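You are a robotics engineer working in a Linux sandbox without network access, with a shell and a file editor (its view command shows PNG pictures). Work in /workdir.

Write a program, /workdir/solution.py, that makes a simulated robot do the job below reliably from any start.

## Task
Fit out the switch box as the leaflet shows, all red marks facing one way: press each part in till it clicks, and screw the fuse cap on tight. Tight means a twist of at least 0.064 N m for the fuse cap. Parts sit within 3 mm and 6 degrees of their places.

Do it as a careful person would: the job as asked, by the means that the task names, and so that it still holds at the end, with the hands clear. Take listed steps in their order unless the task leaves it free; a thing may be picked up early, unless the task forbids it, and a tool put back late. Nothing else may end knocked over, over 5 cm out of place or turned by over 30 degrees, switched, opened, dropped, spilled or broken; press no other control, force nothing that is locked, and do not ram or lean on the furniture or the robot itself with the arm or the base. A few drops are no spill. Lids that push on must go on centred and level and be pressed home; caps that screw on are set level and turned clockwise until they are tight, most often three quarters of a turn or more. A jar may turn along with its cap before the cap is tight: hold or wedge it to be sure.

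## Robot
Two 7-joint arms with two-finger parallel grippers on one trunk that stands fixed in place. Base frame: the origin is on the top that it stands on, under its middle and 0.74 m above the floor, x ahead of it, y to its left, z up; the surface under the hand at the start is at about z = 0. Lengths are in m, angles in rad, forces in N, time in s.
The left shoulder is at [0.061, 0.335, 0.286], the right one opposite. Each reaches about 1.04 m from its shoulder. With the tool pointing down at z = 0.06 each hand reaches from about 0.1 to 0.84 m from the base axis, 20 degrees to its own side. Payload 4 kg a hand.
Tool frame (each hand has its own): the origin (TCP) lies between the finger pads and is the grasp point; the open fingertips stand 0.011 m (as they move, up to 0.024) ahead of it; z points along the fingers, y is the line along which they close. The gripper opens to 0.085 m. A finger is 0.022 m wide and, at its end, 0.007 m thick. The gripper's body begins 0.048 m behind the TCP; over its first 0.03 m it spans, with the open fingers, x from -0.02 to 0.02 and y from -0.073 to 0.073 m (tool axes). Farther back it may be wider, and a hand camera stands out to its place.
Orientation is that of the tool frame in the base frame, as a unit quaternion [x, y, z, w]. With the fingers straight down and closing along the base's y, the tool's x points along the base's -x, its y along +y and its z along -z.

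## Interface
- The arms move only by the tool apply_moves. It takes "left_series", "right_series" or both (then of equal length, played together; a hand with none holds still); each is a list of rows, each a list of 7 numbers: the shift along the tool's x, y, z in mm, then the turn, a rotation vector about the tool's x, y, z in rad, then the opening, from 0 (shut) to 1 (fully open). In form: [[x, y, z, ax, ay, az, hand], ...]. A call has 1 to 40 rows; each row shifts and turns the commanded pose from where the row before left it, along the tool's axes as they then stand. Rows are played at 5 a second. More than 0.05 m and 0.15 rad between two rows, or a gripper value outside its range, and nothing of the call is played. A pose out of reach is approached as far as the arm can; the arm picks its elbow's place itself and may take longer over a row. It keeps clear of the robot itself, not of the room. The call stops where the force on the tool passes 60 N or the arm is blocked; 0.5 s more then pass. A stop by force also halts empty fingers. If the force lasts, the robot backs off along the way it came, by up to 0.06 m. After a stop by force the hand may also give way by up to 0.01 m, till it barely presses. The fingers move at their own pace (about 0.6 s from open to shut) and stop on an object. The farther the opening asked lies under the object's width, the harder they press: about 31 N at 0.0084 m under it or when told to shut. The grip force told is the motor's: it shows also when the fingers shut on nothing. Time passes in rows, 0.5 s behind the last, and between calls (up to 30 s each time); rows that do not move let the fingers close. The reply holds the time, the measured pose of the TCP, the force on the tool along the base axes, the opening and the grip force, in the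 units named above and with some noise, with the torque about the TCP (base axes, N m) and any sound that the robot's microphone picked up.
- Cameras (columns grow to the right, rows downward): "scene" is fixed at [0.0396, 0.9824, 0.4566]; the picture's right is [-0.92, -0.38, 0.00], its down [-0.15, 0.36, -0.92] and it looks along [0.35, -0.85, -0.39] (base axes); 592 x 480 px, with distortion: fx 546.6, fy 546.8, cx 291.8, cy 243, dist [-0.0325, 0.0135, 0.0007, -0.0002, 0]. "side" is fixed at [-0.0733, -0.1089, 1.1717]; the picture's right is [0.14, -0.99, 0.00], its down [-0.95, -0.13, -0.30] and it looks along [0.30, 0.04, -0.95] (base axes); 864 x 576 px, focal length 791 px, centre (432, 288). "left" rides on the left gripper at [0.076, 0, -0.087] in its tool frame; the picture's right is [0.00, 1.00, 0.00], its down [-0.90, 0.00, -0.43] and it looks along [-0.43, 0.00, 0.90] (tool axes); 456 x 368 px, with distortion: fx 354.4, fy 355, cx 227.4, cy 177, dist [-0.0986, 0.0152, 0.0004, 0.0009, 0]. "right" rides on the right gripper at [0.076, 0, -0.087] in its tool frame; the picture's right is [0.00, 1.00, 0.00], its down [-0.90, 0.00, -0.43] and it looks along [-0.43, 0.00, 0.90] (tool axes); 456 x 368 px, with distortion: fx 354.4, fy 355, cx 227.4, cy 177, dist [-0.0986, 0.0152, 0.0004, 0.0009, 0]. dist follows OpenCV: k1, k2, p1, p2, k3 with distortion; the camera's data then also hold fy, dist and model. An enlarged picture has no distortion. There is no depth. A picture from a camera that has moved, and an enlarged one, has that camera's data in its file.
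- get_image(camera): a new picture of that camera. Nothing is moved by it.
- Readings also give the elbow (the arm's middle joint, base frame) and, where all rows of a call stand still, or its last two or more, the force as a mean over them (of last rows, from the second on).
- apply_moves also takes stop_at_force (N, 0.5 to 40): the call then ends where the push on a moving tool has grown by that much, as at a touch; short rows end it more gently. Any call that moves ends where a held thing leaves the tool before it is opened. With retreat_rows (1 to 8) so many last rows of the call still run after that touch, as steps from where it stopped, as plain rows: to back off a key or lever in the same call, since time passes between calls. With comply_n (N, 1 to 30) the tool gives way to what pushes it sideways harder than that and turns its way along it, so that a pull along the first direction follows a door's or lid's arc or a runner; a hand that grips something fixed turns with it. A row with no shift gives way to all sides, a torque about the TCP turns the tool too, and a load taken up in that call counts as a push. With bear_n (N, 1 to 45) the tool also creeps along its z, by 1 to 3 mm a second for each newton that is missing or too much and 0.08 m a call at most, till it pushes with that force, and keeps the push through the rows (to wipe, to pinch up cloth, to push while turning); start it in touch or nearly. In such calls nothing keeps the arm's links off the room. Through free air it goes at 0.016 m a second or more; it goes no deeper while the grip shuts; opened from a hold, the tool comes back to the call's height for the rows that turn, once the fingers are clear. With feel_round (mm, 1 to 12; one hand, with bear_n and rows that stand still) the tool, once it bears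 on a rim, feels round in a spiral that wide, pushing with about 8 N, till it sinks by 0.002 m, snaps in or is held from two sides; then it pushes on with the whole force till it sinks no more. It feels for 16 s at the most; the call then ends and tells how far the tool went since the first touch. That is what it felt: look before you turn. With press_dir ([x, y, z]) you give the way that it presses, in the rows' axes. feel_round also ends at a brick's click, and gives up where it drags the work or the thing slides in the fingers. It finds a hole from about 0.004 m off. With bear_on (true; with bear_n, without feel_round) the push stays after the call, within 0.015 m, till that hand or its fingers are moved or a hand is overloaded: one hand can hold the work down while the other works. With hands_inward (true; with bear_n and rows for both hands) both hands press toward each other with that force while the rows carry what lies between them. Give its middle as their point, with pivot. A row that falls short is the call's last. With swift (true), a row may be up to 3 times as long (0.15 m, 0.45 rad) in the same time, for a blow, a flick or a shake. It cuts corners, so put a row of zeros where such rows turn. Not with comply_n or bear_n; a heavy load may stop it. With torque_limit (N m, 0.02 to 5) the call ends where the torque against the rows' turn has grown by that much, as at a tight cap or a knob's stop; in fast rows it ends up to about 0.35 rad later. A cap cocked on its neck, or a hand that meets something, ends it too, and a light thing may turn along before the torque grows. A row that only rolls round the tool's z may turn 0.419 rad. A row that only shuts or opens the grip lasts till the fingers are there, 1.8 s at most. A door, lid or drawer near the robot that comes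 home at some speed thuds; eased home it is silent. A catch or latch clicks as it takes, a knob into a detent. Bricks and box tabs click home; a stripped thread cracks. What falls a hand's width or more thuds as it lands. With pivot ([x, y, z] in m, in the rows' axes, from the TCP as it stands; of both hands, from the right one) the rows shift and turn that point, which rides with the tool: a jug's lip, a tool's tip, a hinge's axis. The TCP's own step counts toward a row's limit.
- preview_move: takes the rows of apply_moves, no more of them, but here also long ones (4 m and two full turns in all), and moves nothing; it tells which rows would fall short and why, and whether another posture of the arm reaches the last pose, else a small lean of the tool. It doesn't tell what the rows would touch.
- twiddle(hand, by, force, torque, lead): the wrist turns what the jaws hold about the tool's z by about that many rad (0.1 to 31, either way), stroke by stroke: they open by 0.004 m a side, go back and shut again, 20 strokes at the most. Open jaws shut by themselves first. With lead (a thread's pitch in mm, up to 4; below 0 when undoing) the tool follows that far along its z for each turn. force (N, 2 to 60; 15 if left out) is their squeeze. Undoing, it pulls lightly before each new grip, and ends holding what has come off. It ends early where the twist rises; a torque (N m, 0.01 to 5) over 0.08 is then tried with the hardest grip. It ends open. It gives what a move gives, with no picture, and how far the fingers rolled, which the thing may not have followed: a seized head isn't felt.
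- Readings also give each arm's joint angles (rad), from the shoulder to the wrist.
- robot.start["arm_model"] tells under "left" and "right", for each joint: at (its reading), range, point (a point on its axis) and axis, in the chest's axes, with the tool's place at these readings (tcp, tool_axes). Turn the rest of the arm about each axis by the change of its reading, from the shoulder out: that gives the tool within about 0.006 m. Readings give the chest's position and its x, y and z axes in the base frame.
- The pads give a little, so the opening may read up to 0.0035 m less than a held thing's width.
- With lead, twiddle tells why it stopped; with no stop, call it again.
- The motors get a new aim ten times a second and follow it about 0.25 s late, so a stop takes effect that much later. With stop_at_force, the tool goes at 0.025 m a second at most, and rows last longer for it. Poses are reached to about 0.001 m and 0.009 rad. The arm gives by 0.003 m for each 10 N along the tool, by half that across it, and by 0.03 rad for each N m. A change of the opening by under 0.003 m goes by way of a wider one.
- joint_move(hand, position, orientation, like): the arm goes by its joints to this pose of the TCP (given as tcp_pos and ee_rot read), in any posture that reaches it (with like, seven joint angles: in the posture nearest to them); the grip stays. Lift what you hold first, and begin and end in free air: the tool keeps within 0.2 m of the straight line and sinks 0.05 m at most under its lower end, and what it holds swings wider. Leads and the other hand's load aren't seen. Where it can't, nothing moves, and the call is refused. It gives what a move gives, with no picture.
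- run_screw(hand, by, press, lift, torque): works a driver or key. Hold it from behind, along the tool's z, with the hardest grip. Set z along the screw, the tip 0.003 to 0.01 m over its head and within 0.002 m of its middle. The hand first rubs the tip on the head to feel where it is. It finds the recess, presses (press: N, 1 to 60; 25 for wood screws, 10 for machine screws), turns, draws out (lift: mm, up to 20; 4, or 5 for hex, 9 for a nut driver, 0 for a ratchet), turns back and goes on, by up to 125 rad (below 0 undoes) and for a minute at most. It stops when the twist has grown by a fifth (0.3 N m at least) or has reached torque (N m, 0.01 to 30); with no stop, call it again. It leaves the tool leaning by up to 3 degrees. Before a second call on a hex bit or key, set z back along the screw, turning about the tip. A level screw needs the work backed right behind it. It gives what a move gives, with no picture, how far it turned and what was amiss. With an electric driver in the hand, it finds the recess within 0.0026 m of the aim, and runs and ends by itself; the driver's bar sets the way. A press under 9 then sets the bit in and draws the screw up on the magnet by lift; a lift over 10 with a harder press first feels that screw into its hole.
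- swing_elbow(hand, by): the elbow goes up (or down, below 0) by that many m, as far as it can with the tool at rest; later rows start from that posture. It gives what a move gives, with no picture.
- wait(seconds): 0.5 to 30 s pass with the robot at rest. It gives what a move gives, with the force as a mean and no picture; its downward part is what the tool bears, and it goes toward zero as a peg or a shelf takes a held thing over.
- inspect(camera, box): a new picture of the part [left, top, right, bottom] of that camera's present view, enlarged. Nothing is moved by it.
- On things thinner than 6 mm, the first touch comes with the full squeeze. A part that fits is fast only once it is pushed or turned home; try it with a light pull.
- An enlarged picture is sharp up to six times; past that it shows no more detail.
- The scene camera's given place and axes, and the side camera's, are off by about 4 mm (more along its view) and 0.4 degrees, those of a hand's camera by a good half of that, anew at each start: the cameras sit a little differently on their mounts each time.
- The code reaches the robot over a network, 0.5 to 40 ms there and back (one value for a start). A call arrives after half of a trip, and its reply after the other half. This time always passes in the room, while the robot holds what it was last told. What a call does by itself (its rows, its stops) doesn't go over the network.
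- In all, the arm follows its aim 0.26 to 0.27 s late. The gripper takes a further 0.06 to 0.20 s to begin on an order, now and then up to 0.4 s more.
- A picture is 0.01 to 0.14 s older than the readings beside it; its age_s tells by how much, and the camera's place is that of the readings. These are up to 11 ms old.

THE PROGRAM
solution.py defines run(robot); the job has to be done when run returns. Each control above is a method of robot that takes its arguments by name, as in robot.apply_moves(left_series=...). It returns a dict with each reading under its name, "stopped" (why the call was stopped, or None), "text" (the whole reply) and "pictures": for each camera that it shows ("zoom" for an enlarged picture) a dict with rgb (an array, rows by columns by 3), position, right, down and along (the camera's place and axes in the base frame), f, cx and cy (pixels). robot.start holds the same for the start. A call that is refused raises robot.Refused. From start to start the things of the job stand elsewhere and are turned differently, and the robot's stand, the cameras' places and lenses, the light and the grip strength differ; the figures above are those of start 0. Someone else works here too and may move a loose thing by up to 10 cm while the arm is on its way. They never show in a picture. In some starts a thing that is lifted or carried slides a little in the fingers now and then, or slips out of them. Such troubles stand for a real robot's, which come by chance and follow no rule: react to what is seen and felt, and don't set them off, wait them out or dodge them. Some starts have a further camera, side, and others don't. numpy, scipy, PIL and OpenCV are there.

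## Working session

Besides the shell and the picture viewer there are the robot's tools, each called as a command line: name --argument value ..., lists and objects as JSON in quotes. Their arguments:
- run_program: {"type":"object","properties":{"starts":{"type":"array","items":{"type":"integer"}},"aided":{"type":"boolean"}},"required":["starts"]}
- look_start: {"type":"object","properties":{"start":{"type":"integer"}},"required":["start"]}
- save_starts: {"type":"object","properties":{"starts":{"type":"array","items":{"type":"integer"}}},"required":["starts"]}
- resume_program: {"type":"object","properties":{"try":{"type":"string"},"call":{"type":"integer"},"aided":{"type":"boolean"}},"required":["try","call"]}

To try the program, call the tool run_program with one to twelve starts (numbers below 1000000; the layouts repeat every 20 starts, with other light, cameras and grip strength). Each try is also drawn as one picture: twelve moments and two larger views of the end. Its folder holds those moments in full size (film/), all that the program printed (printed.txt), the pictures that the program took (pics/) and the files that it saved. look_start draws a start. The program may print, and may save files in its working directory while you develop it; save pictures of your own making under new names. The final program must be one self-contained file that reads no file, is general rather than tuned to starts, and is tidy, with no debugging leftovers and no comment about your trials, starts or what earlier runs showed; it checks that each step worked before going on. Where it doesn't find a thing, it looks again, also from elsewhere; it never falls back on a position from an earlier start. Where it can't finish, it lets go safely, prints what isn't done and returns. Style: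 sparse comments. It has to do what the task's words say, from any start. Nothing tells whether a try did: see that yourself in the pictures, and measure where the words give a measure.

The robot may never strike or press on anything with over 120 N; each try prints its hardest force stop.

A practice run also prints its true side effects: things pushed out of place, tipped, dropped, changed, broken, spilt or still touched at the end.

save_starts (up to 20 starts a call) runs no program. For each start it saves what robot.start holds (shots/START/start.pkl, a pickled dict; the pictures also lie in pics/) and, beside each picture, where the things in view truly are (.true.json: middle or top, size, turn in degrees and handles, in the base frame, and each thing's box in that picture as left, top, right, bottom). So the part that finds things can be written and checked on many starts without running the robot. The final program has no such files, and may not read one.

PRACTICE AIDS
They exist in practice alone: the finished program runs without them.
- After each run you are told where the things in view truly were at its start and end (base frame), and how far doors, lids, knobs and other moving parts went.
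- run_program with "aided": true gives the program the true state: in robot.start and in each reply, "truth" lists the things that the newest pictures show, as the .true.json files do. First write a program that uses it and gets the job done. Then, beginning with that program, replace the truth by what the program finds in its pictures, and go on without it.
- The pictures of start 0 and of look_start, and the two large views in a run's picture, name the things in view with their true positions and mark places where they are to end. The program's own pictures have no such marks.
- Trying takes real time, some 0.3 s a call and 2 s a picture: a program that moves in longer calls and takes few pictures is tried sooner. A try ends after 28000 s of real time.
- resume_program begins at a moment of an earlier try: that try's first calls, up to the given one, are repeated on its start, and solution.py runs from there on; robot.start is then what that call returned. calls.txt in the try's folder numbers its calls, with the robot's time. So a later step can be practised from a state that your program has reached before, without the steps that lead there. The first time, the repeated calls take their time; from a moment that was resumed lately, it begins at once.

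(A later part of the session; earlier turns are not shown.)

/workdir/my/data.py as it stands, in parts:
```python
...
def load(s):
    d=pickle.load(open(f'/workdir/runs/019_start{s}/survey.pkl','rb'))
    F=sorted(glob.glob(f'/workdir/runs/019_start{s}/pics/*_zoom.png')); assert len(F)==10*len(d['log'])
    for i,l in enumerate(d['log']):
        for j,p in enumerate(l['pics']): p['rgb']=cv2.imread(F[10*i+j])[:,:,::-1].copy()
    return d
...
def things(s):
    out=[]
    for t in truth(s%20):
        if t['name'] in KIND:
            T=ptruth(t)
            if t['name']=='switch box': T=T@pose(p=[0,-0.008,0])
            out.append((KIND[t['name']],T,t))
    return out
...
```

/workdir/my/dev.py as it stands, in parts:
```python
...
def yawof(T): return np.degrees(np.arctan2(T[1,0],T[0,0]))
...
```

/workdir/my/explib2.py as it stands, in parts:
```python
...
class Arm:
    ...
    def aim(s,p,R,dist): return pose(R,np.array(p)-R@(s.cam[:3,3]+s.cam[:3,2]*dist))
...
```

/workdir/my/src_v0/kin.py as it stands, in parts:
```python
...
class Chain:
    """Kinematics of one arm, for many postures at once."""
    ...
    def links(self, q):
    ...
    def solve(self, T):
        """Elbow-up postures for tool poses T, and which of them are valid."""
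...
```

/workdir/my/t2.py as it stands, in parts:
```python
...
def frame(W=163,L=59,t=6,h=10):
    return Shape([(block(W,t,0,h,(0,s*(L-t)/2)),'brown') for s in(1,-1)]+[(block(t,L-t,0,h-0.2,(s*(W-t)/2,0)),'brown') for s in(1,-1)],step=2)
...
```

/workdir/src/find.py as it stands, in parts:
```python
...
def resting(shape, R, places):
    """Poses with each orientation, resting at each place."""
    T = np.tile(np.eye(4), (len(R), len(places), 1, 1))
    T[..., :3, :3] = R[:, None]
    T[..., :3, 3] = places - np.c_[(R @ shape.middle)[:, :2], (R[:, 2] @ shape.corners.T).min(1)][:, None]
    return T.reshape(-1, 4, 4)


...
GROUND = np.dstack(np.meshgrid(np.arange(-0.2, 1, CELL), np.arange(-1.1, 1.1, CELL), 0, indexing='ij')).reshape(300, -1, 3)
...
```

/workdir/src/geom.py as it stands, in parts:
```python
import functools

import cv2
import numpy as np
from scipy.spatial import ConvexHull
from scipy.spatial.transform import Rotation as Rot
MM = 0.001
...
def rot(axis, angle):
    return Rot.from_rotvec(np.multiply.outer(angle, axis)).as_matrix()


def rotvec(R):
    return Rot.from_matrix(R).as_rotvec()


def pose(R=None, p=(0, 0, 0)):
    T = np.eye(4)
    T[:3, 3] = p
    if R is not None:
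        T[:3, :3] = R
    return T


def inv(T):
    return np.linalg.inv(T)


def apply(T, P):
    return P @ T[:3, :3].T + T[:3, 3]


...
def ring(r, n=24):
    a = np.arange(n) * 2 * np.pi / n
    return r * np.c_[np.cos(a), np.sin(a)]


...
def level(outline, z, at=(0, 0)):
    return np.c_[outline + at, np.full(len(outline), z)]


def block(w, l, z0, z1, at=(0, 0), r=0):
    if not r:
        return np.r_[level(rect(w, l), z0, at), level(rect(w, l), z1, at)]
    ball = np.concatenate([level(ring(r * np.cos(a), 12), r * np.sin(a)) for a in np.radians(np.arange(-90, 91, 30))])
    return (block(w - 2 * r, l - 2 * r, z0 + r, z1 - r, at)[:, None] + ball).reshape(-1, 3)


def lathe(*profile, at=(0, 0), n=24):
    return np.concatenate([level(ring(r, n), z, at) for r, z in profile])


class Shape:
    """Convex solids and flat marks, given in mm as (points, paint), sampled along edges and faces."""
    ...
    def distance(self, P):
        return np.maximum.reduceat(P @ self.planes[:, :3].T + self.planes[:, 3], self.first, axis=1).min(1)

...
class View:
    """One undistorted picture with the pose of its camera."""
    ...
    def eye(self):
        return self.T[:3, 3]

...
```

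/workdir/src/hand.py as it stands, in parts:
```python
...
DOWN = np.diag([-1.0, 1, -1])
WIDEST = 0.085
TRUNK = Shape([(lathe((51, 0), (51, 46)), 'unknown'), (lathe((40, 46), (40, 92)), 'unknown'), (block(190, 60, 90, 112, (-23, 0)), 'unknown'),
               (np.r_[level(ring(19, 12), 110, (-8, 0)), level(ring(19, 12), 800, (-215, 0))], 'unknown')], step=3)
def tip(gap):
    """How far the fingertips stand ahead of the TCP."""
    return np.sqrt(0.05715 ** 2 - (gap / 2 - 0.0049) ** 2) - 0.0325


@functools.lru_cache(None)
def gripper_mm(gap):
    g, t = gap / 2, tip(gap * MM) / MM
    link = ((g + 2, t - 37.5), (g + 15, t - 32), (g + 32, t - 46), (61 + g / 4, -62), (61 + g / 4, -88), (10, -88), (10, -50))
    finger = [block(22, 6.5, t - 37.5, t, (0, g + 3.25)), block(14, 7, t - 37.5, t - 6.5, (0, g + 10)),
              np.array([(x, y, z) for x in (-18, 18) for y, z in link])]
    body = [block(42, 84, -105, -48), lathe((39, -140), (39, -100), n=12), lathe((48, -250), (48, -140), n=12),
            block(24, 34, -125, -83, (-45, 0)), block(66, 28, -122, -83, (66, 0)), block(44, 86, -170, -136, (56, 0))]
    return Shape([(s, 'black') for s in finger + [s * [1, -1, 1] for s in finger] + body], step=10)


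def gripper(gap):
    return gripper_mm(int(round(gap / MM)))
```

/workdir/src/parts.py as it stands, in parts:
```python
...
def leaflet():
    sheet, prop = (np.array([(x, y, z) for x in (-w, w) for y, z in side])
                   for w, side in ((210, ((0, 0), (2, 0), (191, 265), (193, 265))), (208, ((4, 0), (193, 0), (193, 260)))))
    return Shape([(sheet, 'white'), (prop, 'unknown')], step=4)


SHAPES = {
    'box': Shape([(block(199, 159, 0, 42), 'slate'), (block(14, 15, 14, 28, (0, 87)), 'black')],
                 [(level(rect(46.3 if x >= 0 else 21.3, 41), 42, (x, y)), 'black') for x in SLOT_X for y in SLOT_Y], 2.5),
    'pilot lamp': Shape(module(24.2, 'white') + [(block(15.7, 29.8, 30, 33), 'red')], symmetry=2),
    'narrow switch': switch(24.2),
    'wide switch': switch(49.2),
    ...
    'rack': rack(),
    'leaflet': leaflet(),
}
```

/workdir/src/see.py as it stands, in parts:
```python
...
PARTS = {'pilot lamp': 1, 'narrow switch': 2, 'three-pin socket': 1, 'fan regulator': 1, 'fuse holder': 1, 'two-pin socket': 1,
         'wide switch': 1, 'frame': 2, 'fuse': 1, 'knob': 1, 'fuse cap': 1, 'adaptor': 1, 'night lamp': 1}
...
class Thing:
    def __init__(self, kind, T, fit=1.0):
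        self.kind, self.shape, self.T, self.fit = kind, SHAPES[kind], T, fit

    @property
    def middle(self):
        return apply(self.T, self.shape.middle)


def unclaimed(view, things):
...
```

```bash
cd /workdir && cp -r src my/src_v1 && python3 - <<'E'
import re
s=open('src/hand.py').read()
a=s.index("TRUNK = Shape"); b=s.index("def tip")
s=s[:a].rstrip('\n')+"\n\n\n"+s[b:]
s=s.replace("""@functools.lru_cache(None)
def gripper_mm(gap):""","""@functools.lru_cache(None)
def gripper_mm(gap, whole):""").replace("""    return Shape([(s, 'black') for s in finger + [s * [1, -1, 1] for s in finger] + body], step=10)


def gripper(gap):
    return gripper_mm(int(round(gap / MM)))""","""    shape = Shape([(s, 'black') for s in finger + [s * [1, -1, 1] for s in finger] + body * whole], step=10)
    rims = np.array([(x, side * (g + y), t) for x in (-11, -5.5, 0, 5.5, 11) for y in (0, 6.5) for side in (-1, 1)])
    shape.cloud = np.r_[rims * MM, shape.corners, shape.cloud]
    return shape


def gripper(gap, whole=True):
    return gripper_mm(int(round(gap / MM)), whole)""")
open('src/hand.py','w').write(s)
s=open('src/parts.py').read()
s=s.replace("""    'leaflet': leaflet(),
""","""    'leaflet': leaflet(),
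    'trunk': Shape([(points, 'unknown') for points in (lathe((51, 0), (51, 46)), lathe((40, 46), (40, 92)), block(190, 60, 90, 112, (-23, 0)),
                    np.r_[level(ring(19, 12), 110, (-8, 0)), level(ring(19, 12), 800, (-215, 0))])], step=3),
    'arm base': Shape([(lathe((52, 0), (56, 340), n=12), 'unknown')], step=3),
""")
open('src/parts.py','w').write(s)
E
cat > src/arm.py <<'E'
from see import *
from kin import *

STILL = [0, 0, 0, 0, 0, 0]
# Balls that cover an arm: shares of foot, shoulder, elbow, wrist and TCP, and radius.
BALLS = np.array([[1 - s, s, 0, 0, 0, 0.055] for s in (0.2, 0.45, 0.7, 1)] + [[0, 1 - s, s, 0, 0, 0.06] for s in np.arange(1, 7) / 6]
                 + [[0, 0, 1 - s, s, 0, 0.055] for s in np.arange(1, 6) / 5] + [[0, 0, 0, 1 - s, s, 0.05] for s in (0.2, 0.4)]
                 + [[0, 0, 0, 0.35, 0.65, 0.11], [0, 0, 0, 0.05, 0.95, 0.07]])


class Trouble(Exception):
    pass


class Arm:
    """One arm with its gripper and camera."""

    def __init__(self, robot, hand, readings):
        self.robot, self.hand, self.readings = robot, hand, readings
        self.chain = Chain(robot.start['arm_model'][hand], np.array(robot.start['chest position']))
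        self.lens = robot.start['pictures'][hand]
        self.camera, self.mount = inv(self.T) @ View(self.lens).given, np.eye(4)
        self.aim, self.opening, self.held, self.grasp, self.home = self.T, WIDEST, None, None, None

    def read(self, name):
        return np.array(self.readings[f'{self.hand}_{name}'])

    @property
    def T(self):
        return pose(Rot.from_quat(self.read('ee_rot')).as_matrix(), self.read('tcp_pos'))

    @property
    def q(self):
        return self.read('joint angles')

    @property
    def gap(self):
        return float(self.read('finger_gap'))

    def call(self, control, **arguments):
        """Runs a control, counts the latches heard to take or give, and tells why it stopped, if it did."""
        try:
            reply = getattr(self.robot, control)(**arguments)
        except self.robot.Refused as refusal:
            raise Trouble(f'{control} refused: {refusal}') from None
        self.readings.update(reply)
        heard = ' '.join(line for line in reply['text'].splitlines() if line.startswith('heard'))
        self.readings['clicks'] += heard.count('snap') - heard.count('pop')
        if self.held:
            self.held.T = self.T @ inv(self.grasp)
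        return reply['stopped']

    def rows(self, rows, **options):
        series = [[*map(float, row), self.opening / WIDEST] for row in rows]
        stopped = self.call('apply_moves', **{f'{self.hand}_series': series}, **options)
        for row in rows:
            self.aim = self.aim @ pose(Rot.from_rotvec(row[3:]).as_matrix(), np.array(row[:3]) * MM)
        if stopped or 'bear_n' in options:
            self.aim = self.T
        return stopped

    def line(self, T, step=0.03, **options):
        D = inv(self.aim) @ T
        turn = rotvec(D[:3, :3])
        n = min(int(max(np.linalg.norm(D[:3, 3]) / step, np.linalg.norm(turn) / 0.14)) + 1, 40)
        return self.rows([[*Rot.from_rotvec(-turn * i / n).apply(D[:3, 3]) / n / MM, *turn / n] for i in range(n)], **options)

    def grip(self, opening):
        if opening != self.opening:
            self.opening = float(np.clip(opening, 0, WIDEST))
            self.rows([STILL])

    def go(self, T, q=None):
        if q is None:
            (q,), (valid,) = self.chain.solve(T[None])
            if not valid:
                raise Trouble('out of reach')
        stopped = self.call('joint_move', hand=self.hand, position=T[:3, 3].tolist(), like=q.tolist(),
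                            orientation=Rot.from_matrix(T[:3, :3]).as_quat().tolist())
        self.aim = self.T if stopped else T
        if stopped:
            raise Trouble(stopped)

    def picture(self, P=None, pad=0):
        """An undistorted picture of the whole view, or an enlarged one of the points P."""
        size = np.array(self.lens['rgb'].shape[1::-1])
        low, high = np.zeros(2), size
        if P is not None:
            c = apply(inv(self.T @ self.camera @ self.mount), P)
            x = np.clip(c[:, :2] / c[:, 2:], -1, 1)
            uv = x * (1 + self.lens.get('dist', [0])[0] * (x ** 2).sum(1, keepdims=True)) * self.lens['f'] + [self.lens['cx'], self.lens['cy']]
            pad = pad / c[:, 2].mean() * self.lens['f']
            low, high = np.clip(uv.min(0) - pad, 0, size - 40), np.clip(uv.max(0) + pad, 40, size)
        return View(self.robot.inspect(camera=self.hand, box=[int(v) for v in (*low, *high)])['pictures']['zoom'], self.mount)

    def body(self, q):
        """The centres of the arm's balls and the tool's poses in postures q."""
        L = self.chain.links(q)
        T = L[:, 6] @ self.chain.tool
        joints = [L[:, j, :3, :3] @ self.chain.point[j] + L[:, j, :3, 3] for j in (1, 3, 5)]
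        return BALLS[:, :5] @ np.stack([joints[0] * (X + Y), *joints, T[:, :3, 3]], 1), T

    def outline(self):
        """Points on the gripper and on what it holds, in the tool's frame."""
        cloud = gripper(self.gap).cloud
        return np.r_[cloud, apply(inv(self.grasp), self.held.shape.corners)] if self.held else cloud
E
cat > src/room.py <<'E'
from arm import *

HIGH = 0.125
SHELF_DEPTH, SHELF_HEIGHT = 0.25, 0.75


def carried(T, P):
    return P @ T[..., :3, :3].swapaxes(-1, -2) + T[..., None, :3, 3]


def backed(T, distance):
    return T @ pose(p=-distance * Z)


def lifted(T, height):
    T = T.copy()
    T[..., 2, 3] += height
    return T


def aloft(T, outline):
    """The tool's poses raised till hand and load pass over all that lies on the table."""
    return lifted(T, np.maximum(HIGH - carried(T, outline)[..., 2].min(-1), 0))


class Room:
    """What stands where, and how the arms get about in it."""

    def __init__(self, robot):
        self.readings = dict(robot.start, clicks=0)
        self.arms = [Arm(robot, hand, self.readings) for hand in ('left', 'right')]
        self.things = [Thing('trunk', np.eye(4))] + [Thing('arm base', pose(p=arm.chain.shoulder * (X + Y))) for arm in self.arms]
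        self.table, self.box, self.active = np.array([[-1.0, -1], [1, 1]]), None, self.arms[0]

    def of(self, *kinds):
        return [thing for thing in self.things if thing.kind in kinds]

    def other(self, arm):
        return self.arms[arm is self.arms[0]]

    def spare(self, arm, q, outline):
        """For each posture, the least distance from walls, tall things and the robot itself."""
        other = self.other(arm)
        balls, T = arm.body(q)
        P = np.concatenate([balls[:, 5:-2], carried(T, outline)], 1)
        r = np.r_[BALLS[5:-2, 5], np.zeros(len(outline))]
        x, y, z = np.moveaxis(P, 2, 0)
        (_, right), (back, left) = self.table
        room = [back - x, y - right, left + 0.05 - y, np.maximum(back - SHELF_DEPTH - x, SHELF_HEIGHT - z), z - 0.05 + (r == 0)]
        for thing in self.of('leaflet', 'trunk'):
            room.append(thing.shape.distance(apply(inv(thing.T), P.reshape(-1, 3))).reshape(x.shape) - 0.008)
        there = other.body((other.q if other.home is None else other.home[1])[None])[0][0]
        room.append((np.linalg.norm(P[:, :, None] - there, axis=3) - BALLS[:, 5]).min(2))
        room.append((np.linalg.norm(P[:, :, None] - balls[:, None, :8], axis=3) - BALLS[:8, 5]).min(2) - 0.015 + (np.arange(len(r)) < 8))
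        return (np.min(room, 0) - r).min(1)

    def clearance(self, T, gap, skip=None):
        """The least distance of the gripper at pose T from the table and the things on it."""
        hand = gripper(gap)
        points = apply(T, hand.cloud)
        least = points[:, 2].min()
        for thing in self.things:
            if thing is not skip and thing.fit > 0.5 and np.linalg.norm(thing.middle - T[:3, 3]) < thing.shape.radius + 0.26:
                P = apply(inv(T) @ thing.T, thing.shape.cloud)
                P = P[((P > hand.corners.min(0) - 0.01) & (P < hand.corners.max(0) + 0.01)).all(1)]
                near = points[np.linalg.norm(points - thing.middle, axis=1) < thing.shape.radius + 0.01]
                least = min(least, hand.distance(P).min(initial=1), thing.shape.distance(apply(inv(thing.T), near)).min(initial=1))
        return least

    def routes(self, arm, T):
        """Clear ways by the joints to pose T, shortest first, as lists of poses with their postures."""
        outline, start = arm.outline(), arm.q
        poses = np.array([arm.T, T] + [lifted(end, h) for end in (arm.T, T) for h in (0.08, 0.18)])
        q, valid = arm.chain.solve(poses)
        if not valid[1]:
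            raise Trouble('out of reach')
        q[0], valid[0] = start, True
        hubs = np.tile(arm.chain.solve(pose(DOWN, arm.chain.shoulder + [0.3, 0, 0.04])[None])[0], (9, 1))
        hubs[:, 0], hubs[:, 6] = np.linspace(-2, 2, 9), q[:2, 6].mean()
        q, poses = np.r_[q[valid], hubs], np.r_[poses[valid], arm.body(hubs)[1]]
        length = np.abs(q[:, None] - q).max(2) + 0.3
        need = min(0.015, self.spare(arm, q[:2], outline).min() - 0.003)
        floor = min(HIGH, carried(poses[:2], outline)[..., 2].min()) - 0.02

        @functools.lru_cache(None)
        def clear(i, j):
            way = np.linspace(q[i], q[j], int(length[i, j] / 0.08))
            P = carried(arm.body(way)[1], outline)
            bow = np.linalg.norm(P[:, 0] - np.linspace(P[0, 0], P[-1, 0], len(P)), axis=1).max()
            return bow < 0.19 and P[..., 2].min() > max(floor, P[[0, -1], :, 2].min() - 0.045) and self.spare(arm, way, outline).min() > need

        ways = [(0, *via, 1) for n in range(4) for via in itertools.permutations(range(2, len(q)), n)]
        for way in sorted(ways, key=lambda way: length[way[:-1], way[1:]].sum()):
            if all(map(clear, way, way[1:])):
                yield [(poses[i], q[i]) for i in way[1:]]

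    def rise(self, arm):
        T = aloft(arm.aim, arm.outline())
        if T[2, 3] > arm.aim[2, 3] + 0.003 and arm.line(T):
            raise Trouble(arm.readings['stopped'])

    def move(self, arm, T):
        self.rise(arm)
        for way in self.routes(arm, T):
            for step in way:
                arm.go(*step)
            return
        raise Trouble('no clear way')

    def park(self, arm):
        if arm.home is not None and np.abs(arm.q - arm.home[1]).max() > 0.1:
            self.move(arm, arm.home[0])

    def travel(self, arm, T):
        """Brings the tool to T from above, with the other arm out of the way."""
        self.park(self.other(arm))
        self.active = arm
        above = aloft(T, arm.outline())
        self.move(arm, above)
        if above[2, 3] > T[2, 3] + 0.001:
            arm.go(T)

    def choose_homes(self):
        for arm, side in zip(self.arms, (1, -1)):
            R = rot(Z, side * np.linspace(0, 1.6, 17))
            T = np.array([pose(turn @ rot(Z, np.pi) @ DOWN, arm.chain.shoulder + turn @ [0.26, 0, 0.04]) for turn in R])
            q, valid = arm.chain.solve(T)
            away = np.minimum(np.linalg.norm(T[:, :2, 3] - self.box.middle[:2], axis=1), 0.5) - 0.001 * np.arange(len(T))
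            k = np.argmax(away - 10 * np.maximum(0.04 - self.spare(arm, q, arm.outline()), 0) - 10 * ~valid)
            arm.home = T[k], q[k]
E
cat > src/plan.py <<'E'
from room import *

# Height of the grip above the foot (mm), and the most that the tool may lean while it fits the part (degrees).
HOLDS = {kind: (25, 20) for kind in PARTS} | {'frame': (8.5, 20), 'fuse': (25.5, 90), 'knob': (9.5, 20), 'fuse cap': (12.5, 0),
                                                'adaptor': (32.5, 60), 'night lamp': (26.5, 60)}
ROUND = ('fuse', 'knob', 'fuse cap')
STAND_OFF = 0.1


def width(part, grasp):
    return np.ptp(part.shape.corners @ grasp[..., :3, 1].T, axis=0)


def grasps(part):
    """Tool poses in the part's frame that grip it, and how little each is to be liked."""
    level_turn = np.arctan2(part.T[2, 1], part.T[2, 0]) if part.T[2, 2] < 0.99 else 0
    turns_about = level_turn + np.arange(12) * np.pi / 6 if part.kind in ROUND else np.arange(4) * np.pi / 2
    found = []
    for turn, lean, (depth, dislike), aside in itertools.product(turns_about, np.radians([0, -8, 8, -16, 16, *range(-90, -20, 15), *range(30, 91, 15)]),
                                                                 ((4.5, 0), (2.5, 0.4), (8, 0.3)), [0] if part.kind in ROUND else range(-2, 3)):
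        A = rot(Z, turn)
        across, along = np.ptp(part.shape.corners @ A[:, 1]), np.ptp(part.shape.corners @ A[:, 0])
        if across < 0.07:
            R = A @ rot(Y, lean) @ DOWN
            p = HOLDS[part.kind][0] * MM * Z + A[:, 0] * aside * along / 10 + R[:, 2] * (depth * MM - tip(across))
            found.append((pose(R, p), dislike + 0.3 * abs(aside) + abs(lean)))
    return map(np.array, zip(*found))


def strain(arm, T, back):
    """How awkward it is to work at each tool pose and to come to it from back along the tool; infinite if it can't be done."""
    cost, i = np.full(len(T), np.inf), np.flatnonzero(T[:, 2, 2] < 0.05)
    if len(i):
        stations = np.array([T[i], lifted(T[i], 0.11), backed(T[i], back), aloft(backed(T[i], back), gripper(WIDEST).corners)])
        q, valid = arm.chain.solve(stations.reshape(-1, 4, 4))
        q, valid = q.reshape(4, -1, 7), valid.reshape(4, -1).all(0)
        slack = np.minimum(q - arm.chain.range[:, 0], arm.chain.range[:, 1] - q)
        slack[..., 3] = np.minimum(slack[..., 3], q[..., 3] - 0.35)
        awkward = np.arccos(-T[i, 2, 2].clip(-1, 1)) + 2 * np.maximum(0.25 - slack.min((0, 2)), 0) + 0.05 * np.abs(q[0, :, 6])
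        cost[i] = np.where(valid & (np.ptp(q, axis=0).max(1) < 1), awkward, np.inf)
    return cost


class Planner:
    """Chooses the arm, the grasp and where a part is put."""

    def __init__(self, room):
        self.room = room

    def free(self, arm, T, gap, back):
        q = arm.chain.solve(np.array([T, backed(T, back), aloft(backed(T, back), gripper(WIDEST).corners)]))[0]
        return min(self.room.spare(arm, q[:1], gripper(gap).cloud).min() + 0.005, self.room.spare(arm, q[1:], gripper(WIDEST).cloud).min()) > 0.005

    def opening(self, part, grasp):
        """How wide to open the fingers for the grasp, and the room that this leaves."""
        T, across = part.T @ grasp, width(part, grasp)
        shut = min(self.room.clearance(T, across + 0.002, part), self.room.clearance(backed(T, STAND_OFF), WIDEST) - 0.005)
        if shut < 0:
            return across, shut
        return max(((gap, min(shut, self.room.clearance(T, gap))) for gap in across + np.array([0.02, 0.014, 0.008])), key=lambda o: min(o[1], 0.006))

    def can_put(self, arm, part, grasp, goal):
        T, across = goal @ grasp, width(part, grasp)
        return all(self.room.clearance(T, gap, part) > 0.0006 for gap in (across - 0.003, across + 0.007)) and self.free(arm, T, across, 0.05)

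    def options(self, arms, part, G, cost, goals, goal_costs):
        """Arms, grasps and goals that are in reach, the best first."""
        found = []
        for arm, arm_cost in zip(arms, cost):
            i = np.flatnonzero(np.isfinite(arm_cost))
            total = arm_cost[i, None] + goal_costs + strain(arm, (goals @ G[i, None]).reshape(-1, 4, 4), 0.05).reshape(len(i), len(goals))
            found += [(total[a, b], arm, i[a], goals[b]) for a, b in np.argwhere(np.isfinite(total))]
        return sorted(found, key=lambda option: option[0])

    def transfer(self, part, goals, goal_costs, fitting):
        """The best arm, grasp and goal to take the part to one of the goals, and their cost; None if there is no way."""
        G, dislike = grasps(part)
        if fitting:
            upright = -G[:, 2, 2] > np.cos(np.radians(HOLDS[part.kind][1] + 1))
            G, dislike = G[upright], dislike[upright]
        cost = [dislike + strain(arm, part.T @ G, STAND_OFF) + 0.3 * (arm is not self.room.active) + part.failures(arm, G) for arm in self.room.arms]

        @functools.lru_cache(None)
        def tightness(arm, i):
            gap, room = self.opening(part, G[i])
            return max(0.004 - room, 0) / 0.004 if room > 0.0006 and self.free(arm, part.T @ G[i], gap, STAND_OFF) else np.inf

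        best, least = None, np.inf
        for total, arm, i, goal in self.options(self.room.arms, part, G, cost, goals, goal_costs):
            if total >= least:
                break
            if total + tightness(arm, i) < least and self.can_put(arm, part, G[i], goal):
                least = total + tightness(arm, i)
                best = arm, G[i], goal, least
        return best

    def goal(self, arm, goals, goal_costs):
        """The best of the goals for what the arm holds."""
        for _, _, _, goal in self.options([arm], arm.held, arm.grasp[None], np.zeros((1, 1)), goals, goal_costs):
            if self.can_put(arm, arm.held, arm.grasp, goal):
                return goal

    def stages(self, part, attitudes):
        """Poses in which the part can be put down on free ground that both arms reach, and their costs."""
        room = self.room
        spots = GROUND[::5, ::5].reshape(-1, 3)
        spots = spots[((spots[:, :2] > room.table[0] + 0.1) & (spots[:, :2] < room.table[1] - 0.1)).all(1)]
        taken = np.concatenate([apply(t.T, t.shape.cloud) for t in room.things if t is not part])
        space = cKDTree(taken[taken[:, 2] > 0.006, :2]).query(spots[:, :2])[0] - part.shape.radius
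        reach = np.array([np.linalg.norm(spots[:, :2] - arm.chain.shoulder[:2], axis=1) for arm in room.arms])
        cost = 5 * np.maximum(np.abs(reach - 0.46) - 0.17, 0).sum(0) + 10 * np.maximum(0.05 - space, 0) + np.where(space < 0.01, np.inf, 0)
        cost += np.linalg.norm(spots - room.box.middle, axis=1)
        goals, costs = [], []
        while len(goals) < 5 and np.isfinite(cost.min()):
            spot = spots[np.argmin(cost)]
            R = (rot(Z, np.arange(8) * np.pi / 4)[:, None] @ attitudes).reshape(-1, 3, 3)
            goals.append(resting(part.shape, R, spot[None] + 0.004 * Z * any(abs(apply(inv(t.T), spot)).max() < 0.155 for t in room.of('tray'))))
            costs.append(np.full(len(R), cost.min()))
            cost[np.linalg.norm(spots - spot, axis=1) < 0.1] = np.inf
        return np.reshape(goals, (-1, 4, 4)), np.ravel(costs)
E
python3 - <<'E'
s=open('/workdir/src/geom.py').read()
s=s.replace("import functools\n","import functools\nimport itertools\n").replace("from scipy.spatial import ConvexHull","from scipy.spatial import ConvexHull, cKDTree")
open('/workdir/src/geom.py','w').write(s)
s=open('/workdir/src/see.py').read()
s=s.replace("""        self.kind, self.shape, self.T, self.fit = kind, SHAPES[kind], T, fit
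""","""        self.kind, self.shape, self.T, self.fit = kind, SHAPES[kind], T, fit
        self.views, self.failed = [], []

    def failures(self, arm, G):
        \"\"\"How often a grasp like each of G has gone wrong with this arm.\"\"\"
        return sum((np.abs(self.T @ G - T)[:, :3, :3].max((1, 2)) < 0.3) * 1.0 for by, T in self.failed if by is arm)
""")
open('/workdir/src/see.py','w').write(s)
E
export OMP_NUM_THREADS=1 OPENBLAS_NUM_THREADS=1; python3 - <<'E'
import sys; sys.path.insert(0,'my')
from data import *
B=pickle.load(open('my/big.pkl','rb'))
for s,(table,f) in B.items(): print(s%20,table.T.ravel().round(2),*[f"| {k} {T[0,3]*1000:.0f},{T[1,3]*1000:.0f},{yawof(T):.0f}" for k,T in f])
for s in range(20):
    print(s,[(k,t['centre'],t['tilt'],t['yaw']) for k,T,t in things(s) if t['tilt']>0])
E
```

```text
0 [-0.06  0.74 -0.65  0.62] | leaflet 534,-19,-89 | tray 364,284,90 | tray 367,-312,91 | rack 365,-314,-89 | box 353,-30,88
1 [-0.06  0.75 -0.54  0.73] | leaflet 546,84,-91 | tray 362,375,94 | tray 371,-218,90 | rack 371,-221,-90 | box 403,76,-88
2 [-0.1   0.69 -0.64  0.62] | leaflet 487,-3,-90 | tray 323,288,90 | tray 322,-318,90 | rack 322,-323,-90 | box 303,23,-177
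3 [-0.05  0.74 -0.6   0.67] | leaflet 537,33,-89 | tray 359,321,90 | tray 372,-269,89 | rack 371,-273,-90 | box 398,41,-91
5 [-0.05  0.74 -0.6   0.67] | leaflet 535,35,-90 | tray 341,385,90 | tray 357,-262,94 | rack 356,-265,-86 | box 408,58,-86
7 [-0.06  0.75 -0.5   0.78] | leaflet 542,138,-90 | tray 370,440,90 | tray 334,-174,90 | rack 336,-176,-89 | box 370,120,14
11 [-0.05  0.74 -0.7   0.58] | leaflet 539,-60,-88 | tray 370,239,90 | tray 353,-397,94 | rack 352,-401,-87 | box 395,-77,-92
13 [-0.05  0.74 -0.59  0.67] | leaflet 537,35,-90 | tray 373,341,90 | tray 371,-271,90 | rack 372,-272,-90 | box 329,30,25
15 [-0.05  0.74 -0.64  0.62] | leaflet 536,-14,-89 | tray 371,290,90 | tray 353,-332,90 | rack 352,-334,-90 | box 348,-64,4
17 [-0.05  0.73 -0.59  0.67] | leaflet 531,36,-90 | tray 336,355,95 | tray 351,-318,93 | rack 350,-320,-88 | box 402,22,-86
18 [-0.1   0.7  -0.84  0.43] | leaflet 491,-218,-89 | tray 320,91,90 | tray 323,-519,90 | rack 321,-521,-90 | box 238,-258,5
19 [-0.05  0.74 -0.59  0.67] | leaflet 544,37,-90 | tray 356,334,91 | tray 373,-268,90 | rack 372,-272,-90 | box 400,26,-95
0 [('night lamp', [0.224, -0.288, 0.026], 47, -93.0)]
1 [('night lamp', [0.266, -0.171, 0.029], 38, -180.0)]
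2 []
3 [('night lamp', [0.231, -0.186, 0.035], 12, 14.0), ('adaptor', [0.301, -0.135, 0.029], 9, 17.0)]
4 []
5 [('night lamp', [0.259, -0.083, 0.02], 90, -112.0), ('adaptor', [0.173, -0.382, 0.021], 90, -70.0)]
6 []
7 []
8 []
9 []
10 []
11 []
12 []
13 [('adaptor', [0.213, -0.394, 0.026], 10, 98.0)]
14 []
15 [('narrow switch', [0.563, 0.238, 0.012], 84, -2.0)]
16 []
17 [('night lamp', [0.352, -0.437, 0.021], 90, -56.0)]
18 [('narrow switch', [0.209, 0.28, 0.012], 84, -104.0), ('adaptor', [0.262, -0.504, 0.03], 11, 157.0)]
19 []
```

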